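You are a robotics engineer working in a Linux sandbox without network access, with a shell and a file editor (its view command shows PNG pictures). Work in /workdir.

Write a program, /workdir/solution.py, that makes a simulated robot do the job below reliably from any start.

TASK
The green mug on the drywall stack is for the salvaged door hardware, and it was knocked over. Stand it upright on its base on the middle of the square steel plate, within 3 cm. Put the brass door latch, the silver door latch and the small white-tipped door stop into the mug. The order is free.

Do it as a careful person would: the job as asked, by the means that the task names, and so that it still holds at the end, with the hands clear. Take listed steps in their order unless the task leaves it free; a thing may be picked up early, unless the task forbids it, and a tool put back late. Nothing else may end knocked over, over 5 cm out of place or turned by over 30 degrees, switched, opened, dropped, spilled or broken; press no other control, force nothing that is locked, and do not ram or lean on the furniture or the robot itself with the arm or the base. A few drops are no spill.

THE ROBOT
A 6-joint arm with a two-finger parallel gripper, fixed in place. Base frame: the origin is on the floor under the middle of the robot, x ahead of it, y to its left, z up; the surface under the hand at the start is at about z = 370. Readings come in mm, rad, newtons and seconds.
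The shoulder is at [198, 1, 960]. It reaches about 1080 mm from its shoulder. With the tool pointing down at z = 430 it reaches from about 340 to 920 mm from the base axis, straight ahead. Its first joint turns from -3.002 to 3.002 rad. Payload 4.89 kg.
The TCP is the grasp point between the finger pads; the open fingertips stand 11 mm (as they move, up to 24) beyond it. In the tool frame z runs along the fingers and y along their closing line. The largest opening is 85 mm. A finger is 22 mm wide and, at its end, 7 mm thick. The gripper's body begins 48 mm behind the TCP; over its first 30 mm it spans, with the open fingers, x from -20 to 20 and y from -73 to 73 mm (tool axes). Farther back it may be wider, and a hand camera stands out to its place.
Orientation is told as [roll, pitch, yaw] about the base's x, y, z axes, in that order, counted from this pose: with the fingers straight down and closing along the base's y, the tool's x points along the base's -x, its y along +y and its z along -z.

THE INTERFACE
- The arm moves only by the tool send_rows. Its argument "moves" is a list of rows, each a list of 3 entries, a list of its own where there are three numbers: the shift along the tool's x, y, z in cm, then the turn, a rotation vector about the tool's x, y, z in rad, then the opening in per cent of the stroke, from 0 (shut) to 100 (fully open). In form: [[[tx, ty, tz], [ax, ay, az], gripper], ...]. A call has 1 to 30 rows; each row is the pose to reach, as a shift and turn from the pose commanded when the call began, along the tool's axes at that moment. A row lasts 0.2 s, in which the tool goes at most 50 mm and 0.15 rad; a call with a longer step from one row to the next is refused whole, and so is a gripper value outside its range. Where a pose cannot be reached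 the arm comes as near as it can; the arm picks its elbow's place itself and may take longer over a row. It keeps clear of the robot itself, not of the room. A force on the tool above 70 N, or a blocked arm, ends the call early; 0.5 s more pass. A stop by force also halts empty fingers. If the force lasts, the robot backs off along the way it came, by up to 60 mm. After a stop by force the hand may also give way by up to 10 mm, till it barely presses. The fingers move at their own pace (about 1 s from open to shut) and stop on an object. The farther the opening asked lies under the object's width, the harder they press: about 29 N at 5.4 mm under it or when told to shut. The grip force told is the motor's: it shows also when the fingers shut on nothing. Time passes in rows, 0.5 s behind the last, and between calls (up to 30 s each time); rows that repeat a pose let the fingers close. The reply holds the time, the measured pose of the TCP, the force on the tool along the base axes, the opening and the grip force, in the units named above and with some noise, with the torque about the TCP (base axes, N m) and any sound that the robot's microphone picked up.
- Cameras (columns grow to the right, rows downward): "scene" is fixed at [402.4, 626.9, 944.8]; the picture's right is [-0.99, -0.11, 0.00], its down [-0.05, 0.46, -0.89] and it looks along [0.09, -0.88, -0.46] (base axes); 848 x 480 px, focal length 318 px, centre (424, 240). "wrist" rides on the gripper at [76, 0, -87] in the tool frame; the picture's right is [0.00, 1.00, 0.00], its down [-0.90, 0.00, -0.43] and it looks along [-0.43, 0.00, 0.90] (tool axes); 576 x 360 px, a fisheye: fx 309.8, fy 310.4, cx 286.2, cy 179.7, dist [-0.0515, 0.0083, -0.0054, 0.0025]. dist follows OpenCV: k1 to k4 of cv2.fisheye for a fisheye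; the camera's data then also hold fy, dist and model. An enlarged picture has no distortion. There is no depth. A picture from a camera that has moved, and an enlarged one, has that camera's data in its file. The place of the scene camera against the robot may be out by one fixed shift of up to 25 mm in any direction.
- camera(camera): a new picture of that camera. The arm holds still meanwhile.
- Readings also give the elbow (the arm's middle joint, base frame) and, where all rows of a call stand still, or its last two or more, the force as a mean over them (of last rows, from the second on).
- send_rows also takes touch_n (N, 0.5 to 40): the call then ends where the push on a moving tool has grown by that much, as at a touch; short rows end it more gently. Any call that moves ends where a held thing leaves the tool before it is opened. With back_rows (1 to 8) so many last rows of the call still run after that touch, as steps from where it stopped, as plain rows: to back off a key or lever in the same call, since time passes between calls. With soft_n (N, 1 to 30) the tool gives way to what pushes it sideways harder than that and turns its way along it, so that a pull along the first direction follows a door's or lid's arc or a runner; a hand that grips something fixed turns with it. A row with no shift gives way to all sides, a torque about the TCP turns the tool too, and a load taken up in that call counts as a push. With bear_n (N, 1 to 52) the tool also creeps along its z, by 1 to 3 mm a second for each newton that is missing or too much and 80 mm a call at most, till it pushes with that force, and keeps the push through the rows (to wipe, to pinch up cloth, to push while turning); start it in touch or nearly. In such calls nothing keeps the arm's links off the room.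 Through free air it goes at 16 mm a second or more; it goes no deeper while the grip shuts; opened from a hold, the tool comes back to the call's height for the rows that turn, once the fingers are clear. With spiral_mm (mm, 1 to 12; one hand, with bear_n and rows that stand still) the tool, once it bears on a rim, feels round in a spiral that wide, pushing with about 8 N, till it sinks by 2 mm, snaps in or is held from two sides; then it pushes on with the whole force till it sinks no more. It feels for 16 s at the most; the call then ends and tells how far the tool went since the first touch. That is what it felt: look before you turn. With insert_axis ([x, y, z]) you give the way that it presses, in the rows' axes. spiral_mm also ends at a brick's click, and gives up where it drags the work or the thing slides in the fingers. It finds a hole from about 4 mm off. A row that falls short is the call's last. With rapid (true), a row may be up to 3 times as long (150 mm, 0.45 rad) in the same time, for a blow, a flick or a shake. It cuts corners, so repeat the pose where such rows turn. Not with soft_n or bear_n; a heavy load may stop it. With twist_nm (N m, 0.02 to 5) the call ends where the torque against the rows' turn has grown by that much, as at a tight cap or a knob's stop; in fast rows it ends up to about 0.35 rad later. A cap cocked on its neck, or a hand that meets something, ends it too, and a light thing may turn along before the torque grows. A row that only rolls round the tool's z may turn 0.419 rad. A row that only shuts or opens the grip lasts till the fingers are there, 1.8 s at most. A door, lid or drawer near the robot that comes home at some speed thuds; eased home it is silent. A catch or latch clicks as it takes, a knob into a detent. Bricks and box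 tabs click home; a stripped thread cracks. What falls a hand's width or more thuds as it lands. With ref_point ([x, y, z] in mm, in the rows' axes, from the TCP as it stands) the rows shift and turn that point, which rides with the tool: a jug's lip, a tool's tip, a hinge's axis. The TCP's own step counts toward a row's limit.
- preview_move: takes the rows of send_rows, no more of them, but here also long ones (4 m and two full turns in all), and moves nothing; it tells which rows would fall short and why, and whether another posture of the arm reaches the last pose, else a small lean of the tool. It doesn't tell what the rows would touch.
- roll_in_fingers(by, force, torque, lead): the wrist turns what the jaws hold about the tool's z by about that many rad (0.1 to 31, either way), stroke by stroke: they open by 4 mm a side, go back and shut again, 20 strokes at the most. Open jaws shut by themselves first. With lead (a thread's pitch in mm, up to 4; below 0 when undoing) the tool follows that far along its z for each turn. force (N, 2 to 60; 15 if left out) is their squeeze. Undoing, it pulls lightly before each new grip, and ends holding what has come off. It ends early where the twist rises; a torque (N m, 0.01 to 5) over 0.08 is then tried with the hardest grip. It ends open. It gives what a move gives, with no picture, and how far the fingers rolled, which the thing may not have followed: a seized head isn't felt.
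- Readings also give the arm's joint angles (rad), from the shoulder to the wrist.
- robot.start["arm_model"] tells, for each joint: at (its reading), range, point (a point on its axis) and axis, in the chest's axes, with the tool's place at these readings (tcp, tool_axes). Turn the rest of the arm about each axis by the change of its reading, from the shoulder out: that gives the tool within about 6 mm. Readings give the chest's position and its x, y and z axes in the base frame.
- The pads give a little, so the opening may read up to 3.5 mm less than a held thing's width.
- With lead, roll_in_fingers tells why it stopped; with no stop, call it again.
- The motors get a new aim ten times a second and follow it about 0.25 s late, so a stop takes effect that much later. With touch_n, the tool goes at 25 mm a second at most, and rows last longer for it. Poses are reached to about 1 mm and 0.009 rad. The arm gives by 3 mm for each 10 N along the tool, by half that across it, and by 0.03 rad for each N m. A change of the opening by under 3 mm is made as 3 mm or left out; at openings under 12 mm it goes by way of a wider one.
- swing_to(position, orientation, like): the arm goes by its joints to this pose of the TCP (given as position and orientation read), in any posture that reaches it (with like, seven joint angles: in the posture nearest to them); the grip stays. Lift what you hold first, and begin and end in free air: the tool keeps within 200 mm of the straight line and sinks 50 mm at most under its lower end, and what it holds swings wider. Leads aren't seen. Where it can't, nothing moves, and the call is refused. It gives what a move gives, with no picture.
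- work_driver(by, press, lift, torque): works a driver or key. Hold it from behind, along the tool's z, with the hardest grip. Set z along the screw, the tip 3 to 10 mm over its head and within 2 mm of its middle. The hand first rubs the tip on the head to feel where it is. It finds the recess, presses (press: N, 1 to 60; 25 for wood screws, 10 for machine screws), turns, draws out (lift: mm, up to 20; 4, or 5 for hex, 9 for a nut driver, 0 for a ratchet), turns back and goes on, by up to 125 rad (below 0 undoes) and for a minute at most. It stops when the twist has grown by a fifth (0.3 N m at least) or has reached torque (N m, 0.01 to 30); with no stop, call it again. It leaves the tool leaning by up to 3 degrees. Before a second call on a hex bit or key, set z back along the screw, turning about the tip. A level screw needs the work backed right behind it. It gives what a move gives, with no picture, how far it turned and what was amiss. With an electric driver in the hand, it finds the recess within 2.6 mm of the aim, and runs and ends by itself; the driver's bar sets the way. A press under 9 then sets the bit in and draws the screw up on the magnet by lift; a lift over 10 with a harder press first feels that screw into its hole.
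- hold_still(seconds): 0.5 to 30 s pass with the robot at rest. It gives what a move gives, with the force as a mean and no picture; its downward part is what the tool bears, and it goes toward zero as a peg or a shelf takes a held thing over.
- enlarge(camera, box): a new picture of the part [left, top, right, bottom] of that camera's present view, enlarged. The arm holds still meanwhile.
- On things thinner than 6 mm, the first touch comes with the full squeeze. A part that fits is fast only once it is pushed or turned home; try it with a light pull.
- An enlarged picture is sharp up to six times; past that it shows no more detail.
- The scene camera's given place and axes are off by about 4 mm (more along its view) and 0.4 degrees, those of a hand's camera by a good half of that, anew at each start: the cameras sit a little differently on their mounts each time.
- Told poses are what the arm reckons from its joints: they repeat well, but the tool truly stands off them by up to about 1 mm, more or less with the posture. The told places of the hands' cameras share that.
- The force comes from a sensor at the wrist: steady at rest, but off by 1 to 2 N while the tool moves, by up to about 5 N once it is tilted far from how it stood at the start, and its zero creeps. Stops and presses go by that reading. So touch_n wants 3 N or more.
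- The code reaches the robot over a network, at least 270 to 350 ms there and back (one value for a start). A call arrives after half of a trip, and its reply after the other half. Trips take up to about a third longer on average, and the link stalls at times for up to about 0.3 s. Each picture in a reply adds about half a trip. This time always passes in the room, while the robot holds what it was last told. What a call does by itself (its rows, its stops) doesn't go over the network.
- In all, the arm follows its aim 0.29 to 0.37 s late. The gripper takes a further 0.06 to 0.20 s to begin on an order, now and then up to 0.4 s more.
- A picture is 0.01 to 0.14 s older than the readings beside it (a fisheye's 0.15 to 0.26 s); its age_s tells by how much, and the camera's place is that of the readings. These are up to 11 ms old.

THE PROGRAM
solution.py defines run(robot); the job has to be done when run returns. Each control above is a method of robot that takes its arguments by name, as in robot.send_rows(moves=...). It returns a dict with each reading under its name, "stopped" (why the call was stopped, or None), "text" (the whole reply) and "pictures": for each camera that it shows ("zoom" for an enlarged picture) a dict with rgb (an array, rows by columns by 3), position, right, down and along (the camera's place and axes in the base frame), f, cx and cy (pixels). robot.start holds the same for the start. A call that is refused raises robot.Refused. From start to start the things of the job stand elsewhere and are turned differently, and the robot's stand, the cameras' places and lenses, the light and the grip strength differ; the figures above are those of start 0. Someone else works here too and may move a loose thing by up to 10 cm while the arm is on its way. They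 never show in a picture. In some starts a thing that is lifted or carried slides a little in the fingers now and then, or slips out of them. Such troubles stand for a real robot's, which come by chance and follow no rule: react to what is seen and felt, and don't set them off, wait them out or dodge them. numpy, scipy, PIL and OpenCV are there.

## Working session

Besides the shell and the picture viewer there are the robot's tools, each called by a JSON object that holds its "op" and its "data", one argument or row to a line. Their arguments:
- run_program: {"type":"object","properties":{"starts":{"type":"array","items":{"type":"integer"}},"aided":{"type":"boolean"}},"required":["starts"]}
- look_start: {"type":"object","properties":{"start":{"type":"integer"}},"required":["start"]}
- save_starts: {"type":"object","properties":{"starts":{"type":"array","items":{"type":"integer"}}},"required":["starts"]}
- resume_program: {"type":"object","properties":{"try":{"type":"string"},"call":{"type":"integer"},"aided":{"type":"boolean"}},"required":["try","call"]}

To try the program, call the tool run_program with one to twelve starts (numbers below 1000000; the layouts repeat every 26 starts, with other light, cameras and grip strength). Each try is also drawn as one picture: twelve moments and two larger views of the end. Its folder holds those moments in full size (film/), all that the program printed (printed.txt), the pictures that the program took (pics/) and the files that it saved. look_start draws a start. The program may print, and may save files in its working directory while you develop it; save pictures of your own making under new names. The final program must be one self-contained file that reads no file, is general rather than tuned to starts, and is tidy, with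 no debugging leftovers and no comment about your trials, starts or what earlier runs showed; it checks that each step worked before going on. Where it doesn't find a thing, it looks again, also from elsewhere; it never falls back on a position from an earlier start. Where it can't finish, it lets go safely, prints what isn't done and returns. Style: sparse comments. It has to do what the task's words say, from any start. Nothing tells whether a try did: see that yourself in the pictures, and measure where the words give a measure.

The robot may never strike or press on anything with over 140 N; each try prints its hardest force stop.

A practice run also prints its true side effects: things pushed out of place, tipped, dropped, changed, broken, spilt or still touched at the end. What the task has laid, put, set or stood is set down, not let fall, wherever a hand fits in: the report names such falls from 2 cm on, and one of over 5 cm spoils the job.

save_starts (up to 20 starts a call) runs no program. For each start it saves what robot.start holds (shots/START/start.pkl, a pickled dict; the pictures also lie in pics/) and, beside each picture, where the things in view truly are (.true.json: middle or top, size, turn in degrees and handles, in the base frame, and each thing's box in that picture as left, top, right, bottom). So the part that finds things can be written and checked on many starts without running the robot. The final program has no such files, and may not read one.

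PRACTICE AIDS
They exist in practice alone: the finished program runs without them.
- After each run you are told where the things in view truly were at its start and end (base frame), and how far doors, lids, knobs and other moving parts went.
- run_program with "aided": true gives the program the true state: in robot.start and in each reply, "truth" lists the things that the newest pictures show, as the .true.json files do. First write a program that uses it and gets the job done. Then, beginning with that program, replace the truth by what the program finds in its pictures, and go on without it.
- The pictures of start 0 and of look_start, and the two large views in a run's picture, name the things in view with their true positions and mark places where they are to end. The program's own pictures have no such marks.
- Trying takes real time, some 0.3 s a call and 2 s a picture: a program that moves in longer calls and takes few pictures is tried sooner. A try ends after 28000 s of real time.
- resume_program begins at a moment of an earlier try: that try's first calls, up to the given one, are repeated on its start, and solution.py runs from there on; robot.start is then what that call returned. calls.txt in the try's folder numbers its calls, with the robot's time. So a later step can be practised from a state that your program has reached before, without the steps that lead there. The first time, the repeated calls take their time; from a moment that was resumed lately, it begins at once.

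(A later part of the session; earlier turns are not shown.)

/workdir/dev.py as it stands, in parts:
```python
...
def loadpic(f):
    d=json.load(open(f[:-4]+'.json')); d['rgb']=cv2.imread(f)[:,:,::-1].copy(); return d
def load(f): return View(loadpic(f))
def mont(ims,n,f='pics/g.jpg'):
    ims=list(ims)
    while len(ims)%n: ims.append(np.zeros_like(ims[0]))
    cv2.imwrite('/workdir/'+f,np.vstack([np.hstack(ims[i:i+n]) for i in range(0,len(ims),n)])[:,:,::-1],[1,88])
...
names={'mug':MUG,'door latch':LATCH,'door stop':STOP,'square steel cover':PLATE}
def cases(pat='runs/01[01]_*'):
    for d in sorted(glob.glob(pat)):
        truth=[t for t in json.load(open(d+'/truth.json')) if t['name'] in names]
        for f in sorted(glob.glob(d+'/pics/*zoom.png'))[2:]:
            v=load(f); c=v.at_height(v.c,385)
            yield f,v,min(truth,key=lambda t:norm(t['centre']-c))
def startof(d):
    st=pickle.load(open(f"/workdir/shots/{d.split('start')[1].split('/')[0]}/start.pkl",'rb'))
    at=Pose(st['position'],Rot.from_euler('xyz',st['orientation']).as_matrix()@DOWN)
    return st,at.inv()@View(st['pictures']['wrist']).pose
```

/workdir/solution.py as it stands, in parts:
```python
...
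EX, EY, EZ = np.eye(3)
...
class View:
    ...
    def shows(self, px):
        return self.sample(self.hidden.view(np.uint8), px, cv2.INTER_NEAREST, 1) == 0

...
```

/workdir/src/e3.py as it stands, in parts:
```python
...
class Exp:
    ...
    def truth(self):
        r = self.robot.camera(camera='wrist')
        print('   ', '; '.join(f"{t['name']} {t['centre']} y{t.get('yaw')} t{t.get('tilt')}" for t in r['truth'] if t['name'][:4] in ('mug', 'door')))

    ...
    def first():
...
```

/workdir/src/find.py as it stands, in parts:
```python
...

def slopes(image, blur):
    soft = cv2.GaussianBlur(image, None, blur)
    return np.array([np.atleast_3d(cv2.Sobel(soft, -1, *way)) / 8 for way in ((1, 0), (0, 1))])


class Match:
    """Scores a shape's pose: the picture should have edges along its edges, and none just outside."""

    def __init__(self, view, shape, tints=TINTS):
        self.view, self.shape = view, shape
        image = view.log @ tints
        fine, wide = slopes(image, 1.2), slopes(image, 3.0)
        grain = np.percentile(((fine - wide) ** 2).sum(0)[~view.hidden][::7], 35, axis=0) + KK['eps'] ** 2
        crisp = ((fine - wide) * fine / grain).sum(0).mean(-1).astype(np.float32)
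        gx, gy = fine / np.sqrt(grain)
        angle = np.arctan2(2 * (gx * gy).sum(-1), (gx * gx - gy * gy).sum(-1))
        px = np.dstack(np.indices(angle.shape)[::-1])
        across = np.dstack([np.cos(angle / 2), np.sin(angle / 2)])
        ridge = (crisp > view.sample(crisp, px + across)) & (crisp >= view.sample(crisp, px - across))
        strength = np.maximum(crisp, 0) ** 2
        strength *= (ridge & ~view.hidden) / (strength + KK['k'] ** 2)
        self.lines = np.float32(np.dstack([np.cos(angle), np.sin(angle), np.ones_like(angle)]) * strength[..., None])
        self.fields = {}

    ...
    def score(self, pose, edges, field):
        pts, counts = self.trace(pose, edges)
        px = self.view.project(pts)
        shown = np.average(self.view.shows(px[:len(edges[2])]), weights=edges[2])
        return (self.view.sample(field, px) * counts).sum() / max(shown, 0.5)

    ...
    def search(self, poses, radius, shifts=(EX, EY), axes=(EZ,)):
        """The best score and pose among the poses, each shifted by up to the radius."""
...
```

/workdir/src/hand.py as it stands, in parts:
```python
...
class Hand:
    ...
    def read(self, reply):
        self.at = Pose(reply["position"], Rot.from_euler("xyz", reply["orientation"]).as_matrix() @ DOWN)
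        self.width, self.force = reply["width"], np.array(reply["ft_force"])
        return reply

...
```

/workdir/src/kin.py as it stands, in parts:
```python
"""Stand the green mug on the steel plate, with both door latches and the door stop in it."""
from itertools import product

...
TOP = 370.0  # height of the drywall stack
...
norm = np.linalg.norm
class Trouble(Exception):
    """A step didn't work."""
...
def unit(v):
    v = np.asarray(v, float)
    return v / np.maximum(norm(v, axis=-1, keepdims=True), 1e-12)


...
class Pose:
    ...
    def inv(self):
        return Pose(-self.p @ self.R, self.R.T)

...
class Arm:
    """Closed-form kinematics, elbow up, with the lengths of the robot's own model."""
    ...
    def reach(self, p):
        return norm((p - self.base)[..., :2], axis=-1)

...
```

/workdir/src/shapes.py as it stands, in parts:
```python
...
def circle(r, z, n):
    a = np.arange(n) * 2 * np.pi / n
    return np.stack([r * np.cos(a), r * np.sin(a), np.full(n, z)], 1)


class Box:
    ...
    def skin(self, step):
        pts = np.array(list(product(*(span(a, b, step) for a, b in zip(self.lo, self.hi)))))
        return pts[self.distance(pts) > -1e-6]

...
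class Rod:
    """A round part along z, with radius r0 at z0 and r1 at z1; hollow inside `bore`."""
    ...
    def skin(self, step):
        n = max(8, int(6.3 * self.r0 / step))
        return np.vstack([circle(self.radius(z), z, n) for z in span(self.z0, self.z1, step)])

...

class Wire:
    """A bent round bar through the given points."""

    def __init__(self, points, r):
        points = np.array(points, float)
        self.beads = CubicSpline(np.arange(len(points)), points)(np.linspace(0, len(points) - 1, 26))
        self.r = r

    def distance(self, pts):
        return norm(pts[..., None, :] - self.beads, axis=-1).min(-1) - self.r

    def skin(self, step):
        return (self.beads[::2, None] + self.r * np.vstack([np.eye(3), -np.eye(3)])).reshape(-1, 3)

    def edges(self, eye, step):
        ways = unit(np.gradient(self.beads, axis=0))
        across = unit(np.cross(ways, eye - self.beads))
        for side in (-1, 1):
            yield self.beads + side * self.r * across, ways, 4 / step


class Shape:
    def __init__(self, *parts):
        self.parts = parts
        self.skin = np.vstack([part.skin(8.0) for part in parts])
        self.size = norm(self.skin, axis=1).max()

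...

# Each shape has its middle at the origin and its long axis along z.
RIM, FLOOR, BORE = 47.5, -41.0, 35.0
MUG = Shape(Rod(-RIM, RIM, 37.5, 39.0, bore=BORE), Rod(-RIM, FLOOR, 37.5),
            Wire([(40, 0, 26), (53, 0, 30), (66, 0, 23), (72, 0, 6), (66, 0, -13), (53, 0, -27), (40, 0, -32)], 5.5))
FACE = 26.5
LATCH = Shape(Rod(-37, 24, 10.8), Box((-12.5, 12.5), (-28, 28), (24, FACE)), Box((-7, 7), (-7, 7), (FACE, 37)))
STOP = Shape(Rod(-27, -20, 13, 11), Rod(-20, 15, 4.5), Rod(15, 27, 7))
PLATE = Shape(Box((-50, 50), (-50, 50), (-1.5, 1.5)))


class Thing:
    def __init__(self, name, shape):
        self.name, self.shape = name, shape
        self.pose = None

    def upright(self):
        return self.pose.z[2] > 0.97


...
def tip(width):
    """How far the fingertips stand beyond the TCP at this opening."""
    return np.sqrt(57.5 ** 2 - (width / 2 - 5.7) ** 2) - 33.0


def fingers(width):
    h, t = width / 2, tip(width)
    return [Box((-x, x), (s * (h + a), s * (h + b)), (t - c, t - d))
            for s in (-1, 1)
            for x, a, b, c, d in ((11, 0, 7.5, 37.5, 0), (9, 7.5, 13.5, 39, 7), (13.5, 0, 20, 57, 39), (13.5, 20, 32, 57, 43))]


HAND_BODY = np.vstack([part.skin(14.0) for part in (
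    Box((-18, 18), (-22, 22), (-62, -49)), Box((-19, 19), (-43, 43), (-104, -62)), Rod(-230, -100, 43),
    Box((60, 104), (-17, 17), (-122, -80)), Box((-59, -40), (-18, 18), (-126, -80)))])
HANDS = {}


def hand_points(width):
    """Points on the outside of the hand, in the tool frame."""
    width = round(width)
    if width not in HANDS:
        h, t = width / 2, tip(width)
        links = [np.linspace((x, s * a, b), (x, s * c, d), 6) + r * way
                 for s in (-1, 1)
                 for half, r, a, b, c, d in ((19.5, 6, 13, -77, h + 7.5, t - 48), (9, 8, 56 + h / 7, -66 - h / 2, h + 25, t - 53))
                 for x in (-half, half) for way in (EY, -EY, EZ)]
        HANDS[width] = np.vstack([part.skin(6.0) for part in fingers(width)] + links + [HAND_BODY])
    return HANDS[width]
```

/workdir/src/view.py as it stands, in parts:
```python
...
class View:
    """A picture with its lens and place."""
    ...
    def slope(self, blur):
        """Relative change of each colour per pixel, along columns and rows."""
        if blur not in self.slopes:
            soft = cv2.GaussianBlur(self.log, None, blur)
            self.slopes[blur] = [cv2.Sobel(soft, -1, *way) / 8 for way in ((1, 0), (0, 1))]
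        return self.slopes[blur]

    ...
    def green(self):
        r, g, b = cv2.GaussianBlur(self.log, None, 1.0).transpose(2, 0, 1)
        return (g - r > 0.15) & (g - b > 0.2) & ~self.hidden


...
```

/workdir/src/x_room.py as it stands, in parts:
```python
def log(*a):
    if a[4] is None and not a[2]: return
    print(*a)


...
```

View /workdir/pics/g.jpg

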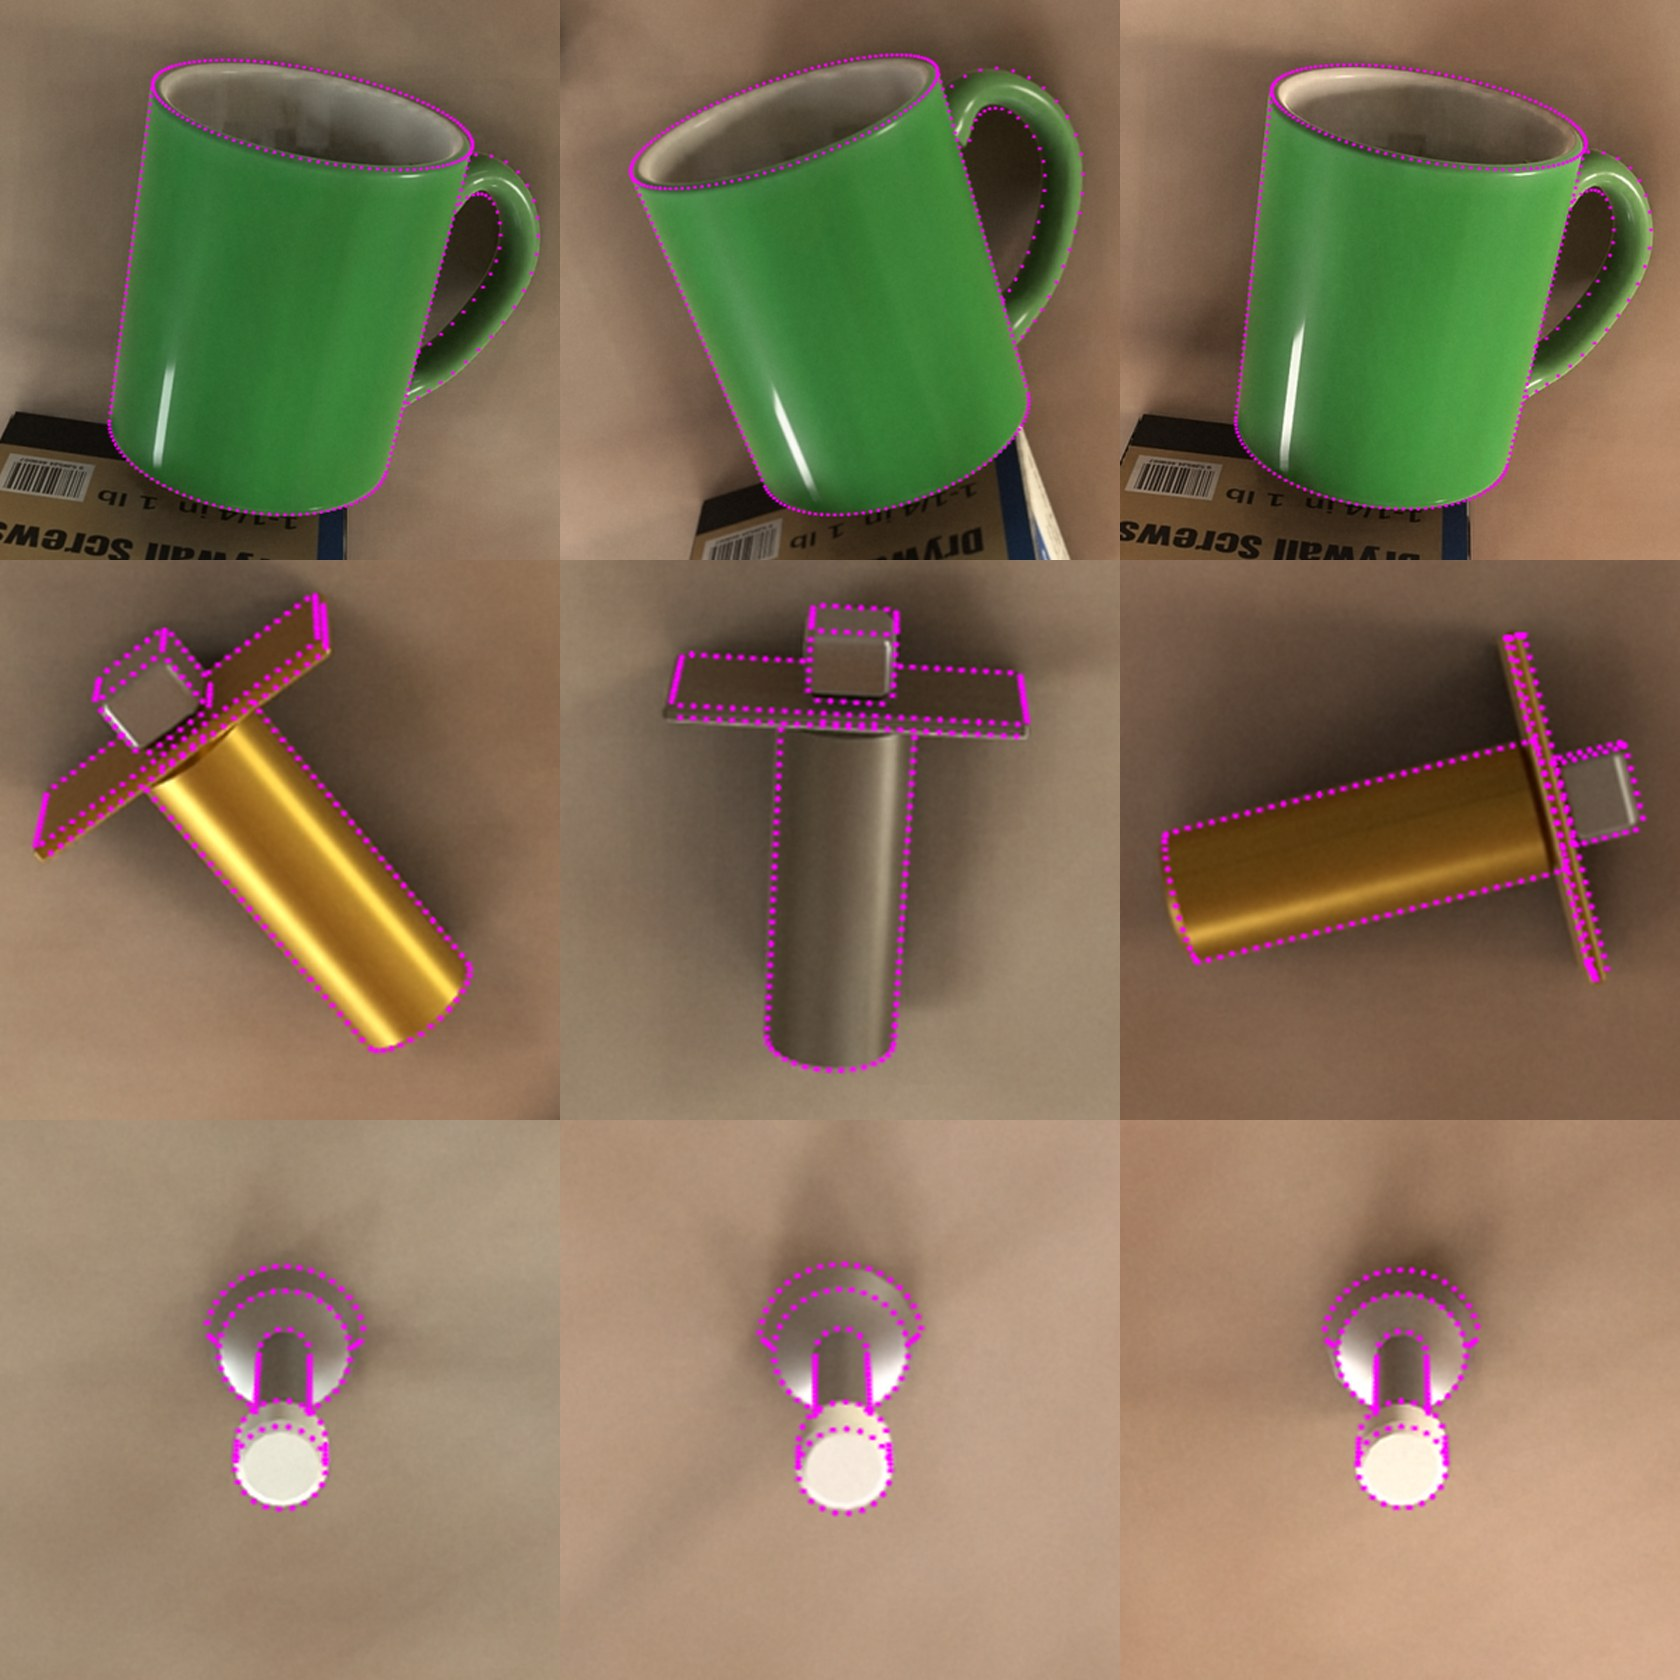

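```bash
cd /workdir; python - <<'EOF'
s=open('src/shapes.py').read()
i=s.index('# Each shape has'); j=s.index('class Thing')
s=s[:i]+'''# Each shape has its middle at the origin and its long axis along z.
RIM, FLOOR, BORE, FACE = 47.5, -41.0, 35.3, 26.5
MUG = Shape(Rod(-45.5, RIM, 38, 40, bore=BORE), Disc(-RIM, FLOOR, 36),
            Wire([(42, 0, 24.5), (53, 0, 32), (66, 0, 25.5), (72.7, 0, 7), (66, 0, -12), (53, 0, -26), (42, 0, -33)], 5.3))
LATCH = Shape(Rod(-36.3, 24, 10.6), Box((-12.2, 12.2), (-27.5, 27.5), (24, FACE)), Box((-6.5, 6.5), (-6.6, 6.6), (FACE, 37.3)))
STOP = Shape(Rod(-27, -21.5, 13.3, 11), Rod(-21.5, 16, 4.3), Rod(16, 27, 6.8))
PLATE = Shape(Box((-50.3, 50.3), (-50.3, 50.3), (-1.5, 1.5)))


'''+s[j:]
s=s.replace('''class Wire:''','''class Disc(Rod):
    """A round part that adds no edges of its own."""

    def edges(self, eye, step):
        return ()


class Wire:''')
s=s.replace('''HANDS = {}
''','''HANDS = {}


class Pads:
    """The edges of the open finger pads, as the wrist camera sees them."""
    size = 45.0
    LINES = [((-11, 0, -26), (-11, 0, 6)), ((-6, 0, 11.15), (6, 0, 11.15)), ((10.3, 0.5, 8.75), (10.3, 6.1, 8.75)),
             ((11, 6.6, -26), (11, 6.6, 7)), ((11, 1.5, -26), (11, 1.5, 7)), ((11, 1.5, -26.3), (11, 6.6, -26.3))]

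    def edges(self, eye, step, gap):
        ends = np.array([(np.array(ends) + 42.65 * EY) * [1, side, 1] for ends in self.LINES for side in (-1, 1)])
        pts = np.linspace(ends[:, 0], ends[:, 1], 8).reshape(-1, 3)
        return pts, np.tile(unit(ends[:, 1] - ends[:, 0]), (8, 1)), np.ones(len(pts)), np.zeros((0, 3))
''')
open('src/shapes.py','w').write(s)
EOF
cat > t13.py <<'EOF'
from dev import *
cal=pickle.load(open('/tmp/cal2.pkl','rb'))
for d in sorted(glob.glob('runs/01[01]_*')):
    st,mount=startof(d)
    pics=[loadpic(f) for f in sorted(glob.glob(d+'/pics/*wrist.png'))[1:9]]
    out=[]
    for sel in (pics,pics[:1],pics[3:4],pics[:3]):
        v=View(dict(pics[0],rgb=np.median([p['rgb'] for p in sel],0).astype(np.uint8))); v.pose=mount
        t=time.time(); s,p=Match(v,Pads()).search([Pose()],13,(EX,EY,EZ),()); out+=[p.p-cal[d],round(s,2)]
    print(d,*out,round(time.time()-t,2))
EOF
python t13.py
```

```text
runs/010_start52 [ 0.26 -0.07 -0.25] 0.72 [ 0.21 -0.04 -0.3 ] 0.76 [ 0.19 -0.08 -0.25] 0.72 [ 0.26 -0.07 -0.28] 0.74 0.07
runs/011_start53 [ 0.11 -0.09 -0.29] 0.74 [ 0.08 -0.06 -0.2 ] 0.75 [ 0.17 -0.13 -0.4 ] 0.73 [ 0.14 -0.08 -0.35] 0.73 0.07
runs/011_start54 [ 0.19 -0.22 -0.32] 0.72 [ 0.22 -0.23 -0.37] 0.72 [ 0.25 -0.18 -0.42] 0.7 [ 0.21 -0.25 -0.35] 0.72 0.07
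runs/011_start55 [ 0.17 -0.11 -0.18] 0.74 [ 0.23 -0.11 -0.29] 0.76 [ 0.15 -0.1  -0.16] 0.71 [ 0.14 -0.08 -0.15] 0.74 0.08
runs/011_start56 [ 0.16 -0.3   0.09] 0.74 [ 0.23 -0.26  0.09] 0.71 [ 0.12 -0.26 -0.05] 0.73 [ 0.18 -0.28  0.11] 0.7 0.08
runs/011_start57 [ 0.22 -0.11 -0.13] 0.74 [ 0.17 -0.13 -0.08] 0.71 [ 0.18 -0.11 -0.08] 0.73 [ 0.16 -0.14 -0.1 ] 0.7 0.07
runs/011_start59 [ 0.24 -0.32 -0.34] 0.71 [ 0.21 -0.3  -0.4 ] 0.69 [ 0.2  -0.33 -0.37] 0.67 [ 0.24 -0.33 -0.46] 0.72 0.08
runs/011_start60 [ 0.33 -0.16 -0.31] 0.75 [ 0.35 -0.13 -0.24] 0.75 [ 0.3  -0.16 -0.31] 0.73 [ 0.23 -0.21 -0.13] 0.7 0.08
runs/011_start61 [ 0.4  -0.11 -0.2 ] 0.72 [ 0.3  -0.13 -0.2 ] 0.73 [ 0.34 -0.08 -0.28] 0.69 [ 0.37 -0.08 -0.28] 0.72 0.08
runs/011_start64 [ 0.39 -0.33 -0.23] 0.73 [ 0.38 -0.26 -0.14] 0.73 [ 0.38 -0.32 -0.23] 0.74 [ 0.34 -0.34 -0.12] 0.72 0.07
runs/011_start66 [ 0.42 -0.05 -0.39] 0.73 [ 0.42 -0.02 -0.44] 0.73 [ 0.36 -0.05 -0.36] 0.72 [ 0.36 -0.02 -0.41] 0.73 0.08
runs/011_start67 [ 0.23 -0.13 -0.45] 0.68 [ 0.12 -0.16 -0.45] 0.67 [ 0.26 -0.17 -0.49] 0.68 [ 0.13 -0.2  -0.46] 0.71 0.07
runs/011_start68 [ 0.21 -0.1  -0.38] 0.7 [ 0.23 -0.11 -0.24] 0.71 [ 0.17 -0.09 -0.36] 0.67 [ 0.23 -0.07 -0.4 ] 0.69 0.07
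```

```bash
cd /workdir; cat > t14.py <<'EOF'
from dev import *
import os
ss=[]
for n in os.listdir('shots'):
    st,mount=startof('start'+n); v=View(st['pictures']['wrist']); v.pose=mount
    s,p=Match(v,Pads()).search([Pose()],13,(EX,EY,EZ),()); ss.append((round(s,2),n))
print(sorted(ss)[:6])
ims=[]
for d in sorted(glob.glob('runs/01[01]_*'))[1:]:
    best=None
    for f in sorted(glob.glob(d+'/pics/*wrist.png'))[2:9:2]:
        v=load(f); g=v.green()[40:220,200:380].sum()
        if best is None or g>best[0]: best=g,v
    v=best[1]
    gx,gy=v.slope(1.3); m=np.sqrt((gx**2+gy**2).max(-1))
    im=v.rgb.copy()
    im[m>0.022]=(255,255,0); im[m>0.03]=(255,0,0)
    ims.append(im)
mont(ims,3)
EOF
python t14.py
```

```text
[(np.float64(0.65), '1'), (np.float64(0.66), '11'), (np.float64(0.67), '68'), (np.float64(0.68), '57'), (np.float64(0.69), '0'), (np.float64(0.69), '17')]
```

View /workdir/pics/g.jpg

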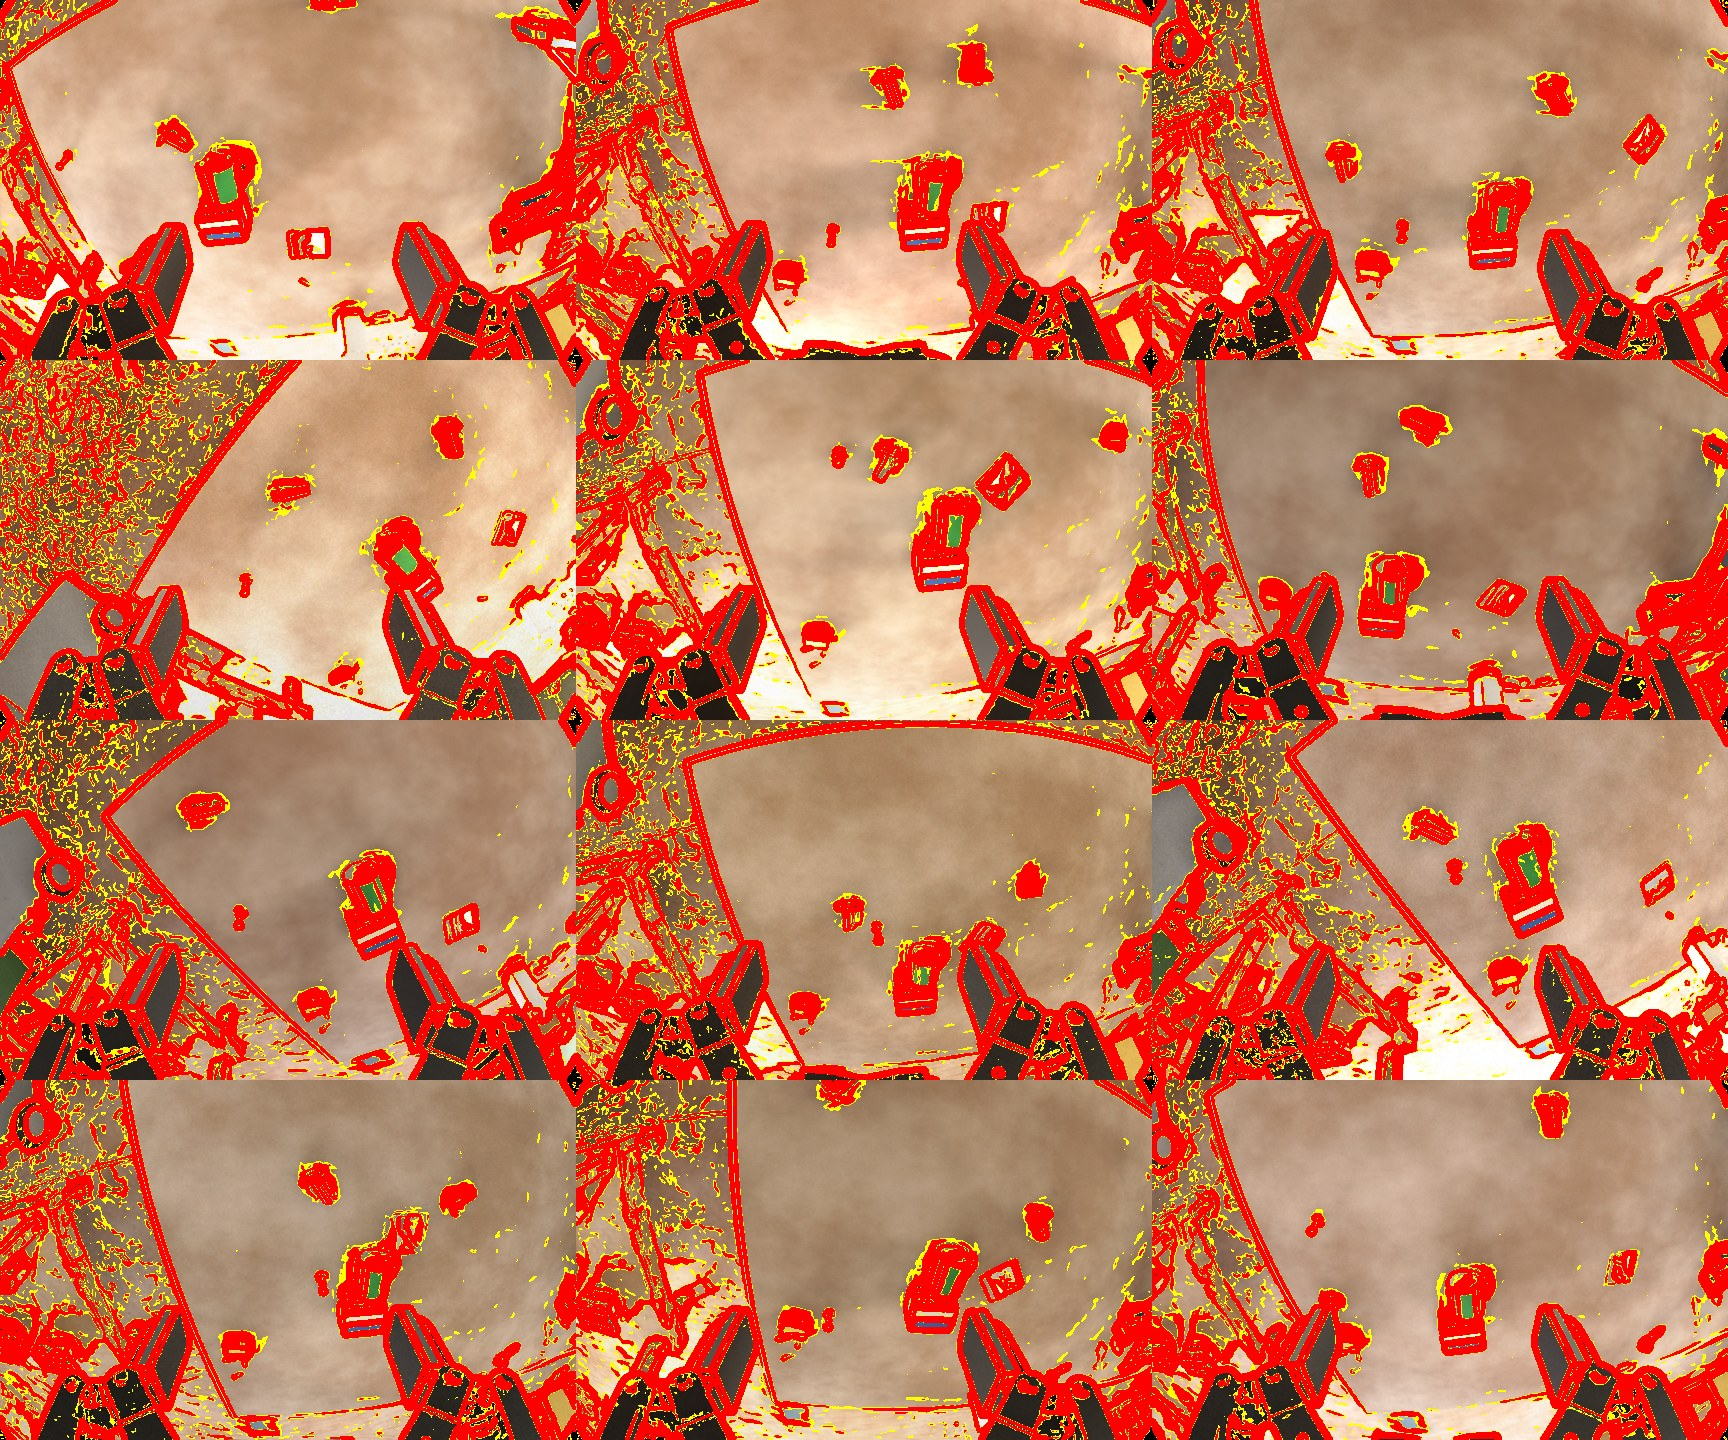

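```bash
cd /workdir; python - <<'EOF'
import json,glob,collections,numpy as np
D=collections.defaultdict(list)
for f in glob.glob('runs/01[01]_*/truth.json')+glob.glob('shots/*/pics/*.true.json'):
    j=json.load(open(f)); j=j['things'] if isinstance(j,dict) else j
    for t in j:
        c=t.get('centre') or t.get('top')
        if c: D[t['name']].append((np.hypot(c[0]-60,c[1]),c[2],t.get('size')))
for k,v in D.items(): print(k,len(v),'r',round(min(a[0] for a in v)),round(max(a[0] for a in v)),'z',v[0][1],v[0][2])
EOF
```

```text
mug 91 r 591 940 z 401.0 [116.0, 78.0, 95.0]
square steel cover 91 r 644 953 z 371.0 [100.0, 100.0, 3.0]
door stop 91 r 417 921 z 397.0 [26.0, 26.0, 54.0]
door latch 182 r 340 928 z 382.0 [74.0, 56.0, 25.0]
drywall screw box 13 r 702 1039 z 412.0 [100.0, 70.0, 85.0]
drywall screw 11 r 1043 1156 z 373.0 [40.0, 8.0, 8.0]
bit case lid 5 r 971 1115 z 399.0 None
bit case 5 r 971 1115 z 382.0 [70.0, 50.0, 24.0]
carton flap 3 r 1294 1310 z 583.0 None
```

```bash
cd /workdir; cat > src/view.py <<'EOF'


# ---------------------------------------------------------------- pictures

def grown(mask, pixels):
    return cv2.distanceTransform(np.uint8(~mask), cv2.DIST_L2, 5) <= pixels


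def shrunk(mask, pixels):
    return ~grown(~mask, pixels)


def slopes(image, blur):
    soft = cv2.GaussianBlur(image, None, blur)
    return np.array([np.atleast_3d(cv2.Sobel(soft, -1, *way)) / 8 for way in ((1, 0), (0, 1))])


class View:
    """A picture with its lens and place. `open` marks the pixels that nothing known covers."""

    def __init__(self, pic, shift=np.zeros(3)):
        axes = Rot.from_matrix(np.array([pic["right"], pic["down"], pic["along"]]).T).as_matrix()
        self.pose = Pose(pic["position"] + shift, axes)
        self.f = np.array([pic["f"], pic.get("fy", pic["f"])])
        self.c = np.array([pic["cx"], pic["cy"]])
        self.lens = np.array(pic["dist"]) if pic.get("model") == "fisheye" else None
        self.log = np.log(np.float32(pic["rgb"][..., :3]) + 12)
        self.size = np.array(self.log.shape[1::-1])
        self.pixels = np.dstack(np.indices(self.log.shape[:2])[::-1])
        self.open = norm((self.pixels - self.c) / self.f, axis=-1) < (np.inf if self.lens is None else 1.0)

    def bend(self, a):
        k, s = self.lens, a * a
        return a * (1 + s * (k[0] + s * (k[1] + s * (k[2] + s * k[3]))))

    def project(self, pts):
        v = (pts - self.pose.p) @ self.pose.R
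        if self.lens is None:
            return v[..., :2] / np.maximum(v[..., 2:], 1e-3) * self.f + self.c
        r = np.hypot(v[..., :1], v[..., 1:2]) + 1e-9
        return v[..., :2] / r * self.bend(np.arctan2(r, v[..., 2:])) * self.f + self.c

    def scale(self, point):
        """Pixels per mm at the point."""
        return self.f[0] / norm(point - self.pose.p)

    def sample(self, image, px):
        flat = px.reshape(-1, px.shape[-2], 2).astype(np.float32)
        return cv2.remap(image, flat, None, cv2.INTER_LINEAR).reshape(px.shape[:-1] + image.shape[2:])

    def at(self, image, pts):
        """The pixels that the points fall on; zero outside the picture."""
        px = np.rint(self.project(pts)).astype(int)
        inside = ((px >= 0) & (px < self.size)).all(-1)
        px[~inside] = 0
        return image[px[..., 1], px[..., 0]] * inside

    def outline(self, clouds, grow):
        """Mask of the convex outlines of some point clouds, each grown by that many mm."""
        mask = np.zeros(self.open.shape, np.uint8)
        for pts in clouds:
            pts = pts[(pts - self.pose.p) @ self.pose.z > 10]
            if len(pts):
                hull = cv2.convexHull(np.int32(np.clip(self.project(pts), -9000, 9000)))
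                cv2.fillConvexPoly(mask, hull, 1)
                cv2.polylines(mask, [hull], True, 1, int(2 * grow * self.scale(pts.mean(0))) + 1)
        return mask > 0

    def green(self):
        r, g, b = cv2.GaussianBlur(self.log, None, 1.0).transpose(2, 0, 1)
        return (g - r > 0.15) & (g - b > 0.2) & self.open

    def bare(self, seeds):
        """Mask of the plain surface that most of the seed points lie on."""
        plain = (norm(slopes(self.log, 1.3), axis=0).max(-1) < 0.03) & self.open
        labels = ndimage.label(shrunk(plain, 1.5))[0]
        votes = np.bincount(self.at(labels, seeds), minlength=2)[1:]
        return grown(labels == votes.argmax() + 1, 3) & self.open & (votes.max() > 300)
EOF
cat > src/room.py <<'EOF'


# ---------------------------------------------------------------- the room

CELL = 4.0
LEVELS = np.array([0, 8, 20, 35, 50, 70, 90, 115, 150, 200, 270, 360, 750.0])


def signed_distance(mask):
    outside, inside = (cv2.distanceTransform(np.uint8(m), cv2.DIST_L2, 5) for m in (~mask, mask))
    return np.clip(outside - inside, -1000, 1000) * CELL


class Room:
    """What is in the hand's way: the things of the job, and a height map of all else."""

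    def __init__(self, arm, things):
        self.things = things
        self.corner = np.append(arm.base[:2] - 1200, TOP)
        self.cells = self.corner + CELL * np.dstack([*np.indices((601, 601)), np.zeros((601, 601))])
        self.reach = arm.reach(self.cells)
        self.stack = np.zeros(self.reach.shape, bool)
        self.views = []
        self.chart()

    def green_spots(self, views):
        """Places where most views show something green at about the mug's height, the largest first."""
        cells = self.cells[::2, ::2] + 45 * EZ
        votes = np.array([view.at(view.open + 2 * view.green(), cells) for view in views])
        labels, n = ndimage.label(((votes == 3).sum(0) > (votes == 1).sum(0)) & (self.reach[::2, ::2] < 1080))
        blobs = sorted((cells[labels == i + 1] for i in range(n)), key=len, reverse=True)
        return [blob.mean(0) for blob in blobs if len(blob) > 12]

    def lay_out(self, views, seed):
        """Traces the stack's top: the plain surface around the seed point."""
        near = self.reach < 1200
        bare = norm(self.cells - seed, axis=-1) < 200
        for _ in range(2):
            self.views = [(view, view.bare(self.cells[bare])) for view in views]
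            votes = np.array([view.at(view.open + 2 * mask, self.cells) for view, mask in self.views])
            bare = ((votes == 3).sum(0) > (votes == 1).sum(0)) & near
        labels = ndimage.label(shrunk(bare, 6))[0]
        if not labels.any():
            raise Trouble("didn't make out the stack's top")
        core = np.argwhere(labels == np.bincount(labels.ravel())[1:].argmax() + 1)
        hull = cv2.fillConvexPoly(np.zeros(near.shape, np.uint8), cv2.convexHull(np.int32(core[:, ::-1])), 1)
        self.stack = grown(hull > 0, 3) & near
        self.chart()

    def add(self, view):
        self.views.append((view, view.bare(self.cells[self.stack & (self.height == 0)])))

    def chart(self):
        """Gives each cell the height up to which no view sees past it, and no known thing explains that."""
        known = [cloud for thing in self.things if thing.pose for cloud in thing.clouds()]
        masks = [(view, view.open * np.where(bare, 2, ~view.outline(known, 10))) for view, bare in self.views]
        self.height = np.zeros(self.stack.shape)
        i, j = np.nonzero(self.stack)
        for low, high in zip(LEVELS, LEVELS[1:]) if masks else ():
            votes = np.max([view.at(mask, self.cells[i, j] + low * EZ) for view, mask in masks], axis=0)
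            self.height[i[votes == 1], j[votes == 1]] = high
            i, j = i[votes < 2], j[votes < 2]
        for thing in self.things:
            if thing.pose:
                near = norm(self.cells - thing.pose.p, axis=-1) < 150
                gaps = norm(self.cells[near][:, None, :2] - thing.pose(thing.shape.skin)[:, :2], axis=-1).min(1)
                self.height[near] *= gaps > 8
        self.height *= grown(shrunk(self.height > 0, 1.5), 2)
        beyond = signed_distance(self.stack)
        walls = np.where(beyond > 250, LEVELS[-1], beyond - 60) * (self.reach > 580)
        self.sides = np.array([signed_distance(np.maximum(self.height, walls) > low) for low in LEVELS[1:-1]])
        self.space = signed_distance((self.height > 0) | ~self.stack)

    def strangers(self):
        """Places of whatever lies on the stack unexplained; small lone things first."""
        labels, n = ndimage.label(self.height > 0)
        depth, found = -signed_distance(labels > 0) * (self.reach < 1060), []
        for i in range(n):
            blob = labels == i + 1
            area, left = blob.sum() * CELL ** 2, depth * blob
            while area > 300 and left.max() > 8:
                deep = left > 0.6 * left.max()
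                spot = self.cells[deep].mean(0) if area < 14000 else self.cells.reshape(-1, 3)[left.argmax()]
                found.append((max(area, 14000) / 20 + self.reach[deep].min(), spot))
                left *= (norm(self.cells - spot, axis=-1) > 60) & (area >= 14000)
        return [spot for _, spot in sorted(found, key=lambda item: item[0])]

    def distance(self, pts, skip=()):
        i, j = np.clip(np.rint((pts - self.corner)[:, :2] / CELL).astype(int), 0, 600).T
        side, up = self.sides[:, i, j], pts[:, 2] - TOP - LEVELS[2:, None]
        least = (np.hypot(np.maximum(side, 0), np.maximum(up, 0)) + np.minimum(np.maximum(side, up), 0)).min()
        stand = np.maximum(np.hypot(pts[:, 0], pts[:, 1]) - 190, pts[:, 2] - 1000)
        least = min(least, stand.min(), pts[:, 2].min() - TOP)
        for thing in self.things:
            if thing.pose and thing not in skip:
                near = pts[norm(pts - thing.pose.p, axis=1) < thing.shape.size + max(least, 0)]
                if len(near):
                    least = min(least, thing.shape.distance(thing.pose.inv()(near)).min())
        return least
EOF
python - <<'EOF'
s=open('/workdir/src/find.py').read()
i=s.index('def slopes'); j=s.index('class Match')
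s=s[:i]+s[j:]
s=s.replace('[~view.hidden]','[view.open]').replace('(ridge & ~view.hidden)','(ridge & view.open)')
s=s.replace('''        px = np.dstack(np.indices(angle.shape)[::-1])
''','').replace('view.sample(crisp, px + across)','view.sample(crisp, view.pixels + across)').replace('view.sample(crisp, px - across)','view.sample(crisp, view.pixels - across)')
s=s.replace('''        px = self.view.project(pts)
        shown = np.average(self.view.shows(px[:len(edges[2])]), weights=edges[2])
        return (self.view.sample(field, px) * counts).sum() / max(shown, 0.5)''','''        shown = np.average(self.view.at(self.view.open, pts[:len(edges[2])]), weights=edges[2])
        return (self.view.sample(field, self.view.project(pts)) * counts).sum() / max(shown, 0.5)''')
open('/workdir/src/find.py','w').write(s)
s=open('/workdir/src/shapes.py').read()
s=s.replace('''    def upright(self):''','''    def clouds(self, pose=None):
        return [(pose or self.pose)(cloud) for cloud in self.shape.clouds]

    def upright(self):''')
s=s.replace('''        self.skin = np.vstack([part.skin(8.0) for part in parts])
''','''        self.clouds = [part.skin(8.0) for part in parts]
        self.skin = np.vstack(self.clouds)
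''')
i=s.index('def hand_points')
s=s[:i]+'''@cache
def hand_clouds(width):
    """Points on the outside of each part of the hand, in the tool frame."""
    h, t = width / 2, tip(width)
    links = [np.vstack([np.linspace((x, s * a, b), (x, s * c, d), 6) + r * way for x in (-half, half) for way in (EY, -EY, EZ)])
             for half, r, a, b, c, d in ((19.5, 6, 13, -77, h + 7.5, t - 48), (9, 8, 56 + h / 7, -66 - h / 2, h + 25, t - 53))
             for s in (-1, 1)]
    return [part.skin(6.0) for part in fingers(width)] + links + HAND_BODY


@cache
def hand_points(width):
    return np.vstack(hand_clouds(width))
'''
s=s.replace("HANDS = {}\n","").replace("HAND_BODY = np.vstack([part.skin(14.0) for part in (","HAND_BODY = [part.skin(14.0) for part in (").replace("(-126, -80)))])","(-126, -80)))]")
open('/workdir/src/shapes.py','w').write(s)
s=open('/workdir/src/kin.py').read()
s=s.replace("from itertools","from functools import cache\nfrom itertools")
open('/workdir/src/kin.py','w').write(s)
s=open('/workdir/dev.py').read()
s=s.replace("def load(f): return View(loadpic(f))","""def load(f,shift=np.zeros(3)):
    d=loadpic(f); v=View(d,shift); v.rgb=d['rgb']; return v
def at_height(v,px,z):
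    r=np.append((np.asarray(px)-v.c)/v.f,1)@v.pose.R.T; return v.pose.p+r*(z-v.pose.p[2])/r[2]""").replace("v.at_height(v.c,385)","at_height(v,v.c,385)")
s+='''
def showmap(room,spots=(),size=600):
    h=room.height; im=cv2.applyColorMap(np.uint8(np.clip(h/300*255,0,255)),cv2.COLORMAP_JET)[:,:,::-1].copy()
    im[h==0]=(60,60,60); im[(h==0)&room.stack]=(170,150,130); im[room.sides[-1]<0]//=3
    px=lambda p:tuple(int(a) for a in ((p-room.corner)[:2]/CELL)[::-1])
    for t in room.things:
        if t.pose:
            for p in t.pose(t.shape.skin): cv2.circle(im,px(p),0,(0,255,0),-1)
    for k,s in enumerate(spots): cv2.drawMarker(im,px(s),(255,255,255),0,5); cv2.putText(im,str(k),px(s+[0,12,0]),0,0.35,(255,255,255),1)
    cv2.circle(im,(300,300),3,(255,255,255),1)
    return im[270:,:]
'''
open('/workdir/dev.py','w').write(s)
EOF
cat > t15.py <<'EOF'
from dev import *
cal=pickle.load(open('/tmp/cal2.pkl','rb')); fits=pickle.load(open('/tmp/fits.pkl','rb')); ims=[]
for d in sorted(glob.glob('runs/01[01]_*'))[int(sys.argv[1]):int(sys.argv[2])]:
    st,mount=startof(d); views=[]
    for f in sorted(glob.glob(d+'/pics/*wrist.png'))[1:]:
        v=load(f); at=v.pose@mount.inv(); v.pose=v.pose+at.R@-cal[d]
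        v.open&=~v.outline([at(c) for c in hand_clouds(85)],2.5); views.append(v)
    things=[]
    for f,t,o in fits:
        if f.startswith(d):
            th=Thing(t['name'],names[t['name']]); th.true=Pose(*o[t['name']][1:]); things.append(th)
    t0=time.time(); room=Room(Arm(st),things)
    g=room.green_spots(views[:8]); mug=[t for t in things if t.name=='mug'][0]; mug.pose=mug.true
    room.lay_out(views[:8],mug.pose.p); t1=time.time(); sp=room.strangers(); t2=time.time()
    print(d,len(g),(g[0]-mug.true.p)[:2].round(),len(sp),[(t.name[5:8],int(np.argmin([norm(s-t.true.p) for s in sp])),int(min(norm((s-t.true.p)[:2]) for s in sp))) for t in things if t is not mug],round(t1-t0,1),round(t2-t1,1))
    ims.append(showmap(room,sp))
    for v in views[8:]: room.add(v)
    for t in things: t.pose=t.true
    room.chart(); ims.append(showmap(room))
v=views[3]; im=v.rgb.copy(); im[~v.open]//=3; im[room.views[3][1],2]=255; cv2.imwrite('pics/h.jpg',im[:,:,::-1])
mont([cv2.resize(i,None,fx=.8,fy=.8,interpolation=cv2.INTER_AREA) for i in ims],4)
EOF
python t15.py 0 13
```

```text
runs/010_start52 2 [10. -3.] 8 [('e s', 2, 4), ('lat', 1, 4), ('sto', 3, 1), ('lat', 0, 7)] 1.3 0.1
runs/011_start53 2 [15. -2.] 26 [('lat', 0, 6), ('e s', 6, 4), ('lat', 1, 6), ('sto', 5, 10)] 1.3 0.3Traceback (most recent call last):
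  File "/workdir/t15.py", line 14, in <module>
    room.lay_out(views[:8],mug.pose.p); t1=time.time(); sp=room.strangers(); t2=time.time()
    ~~~~~~~~~~~~^^^^^^^^^^^^^^^^^^^^^^
  File "<string>", line 44, in lay_out
dev.Trouble: didn't make out the stack's top
```

View /workdir/pics/g.jpg

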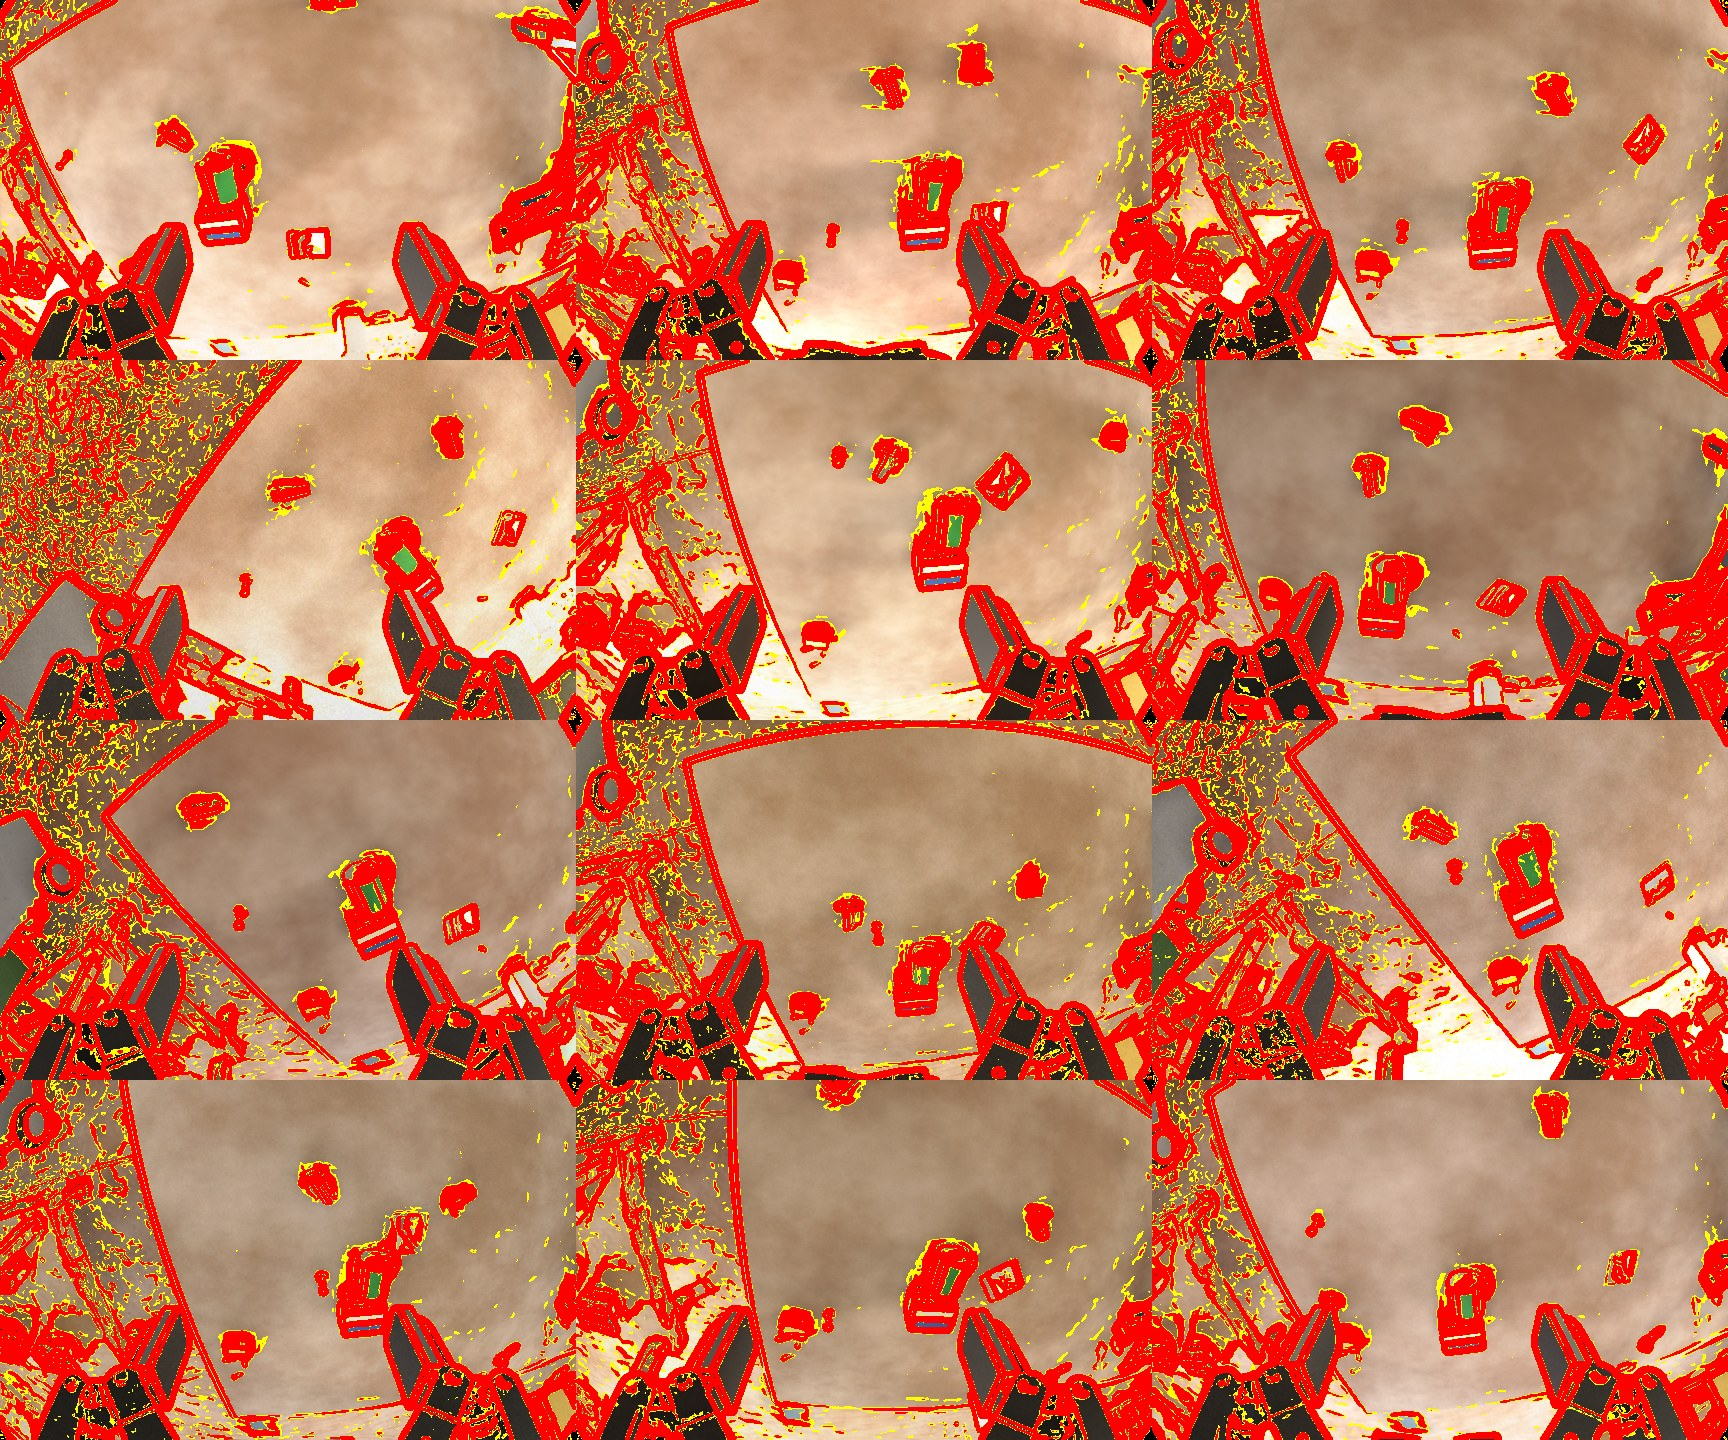

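View /workdir/pics/h.jpg

```text
The path /workdir/pics/h.jpg does not exist. Please provide a valid path.
```

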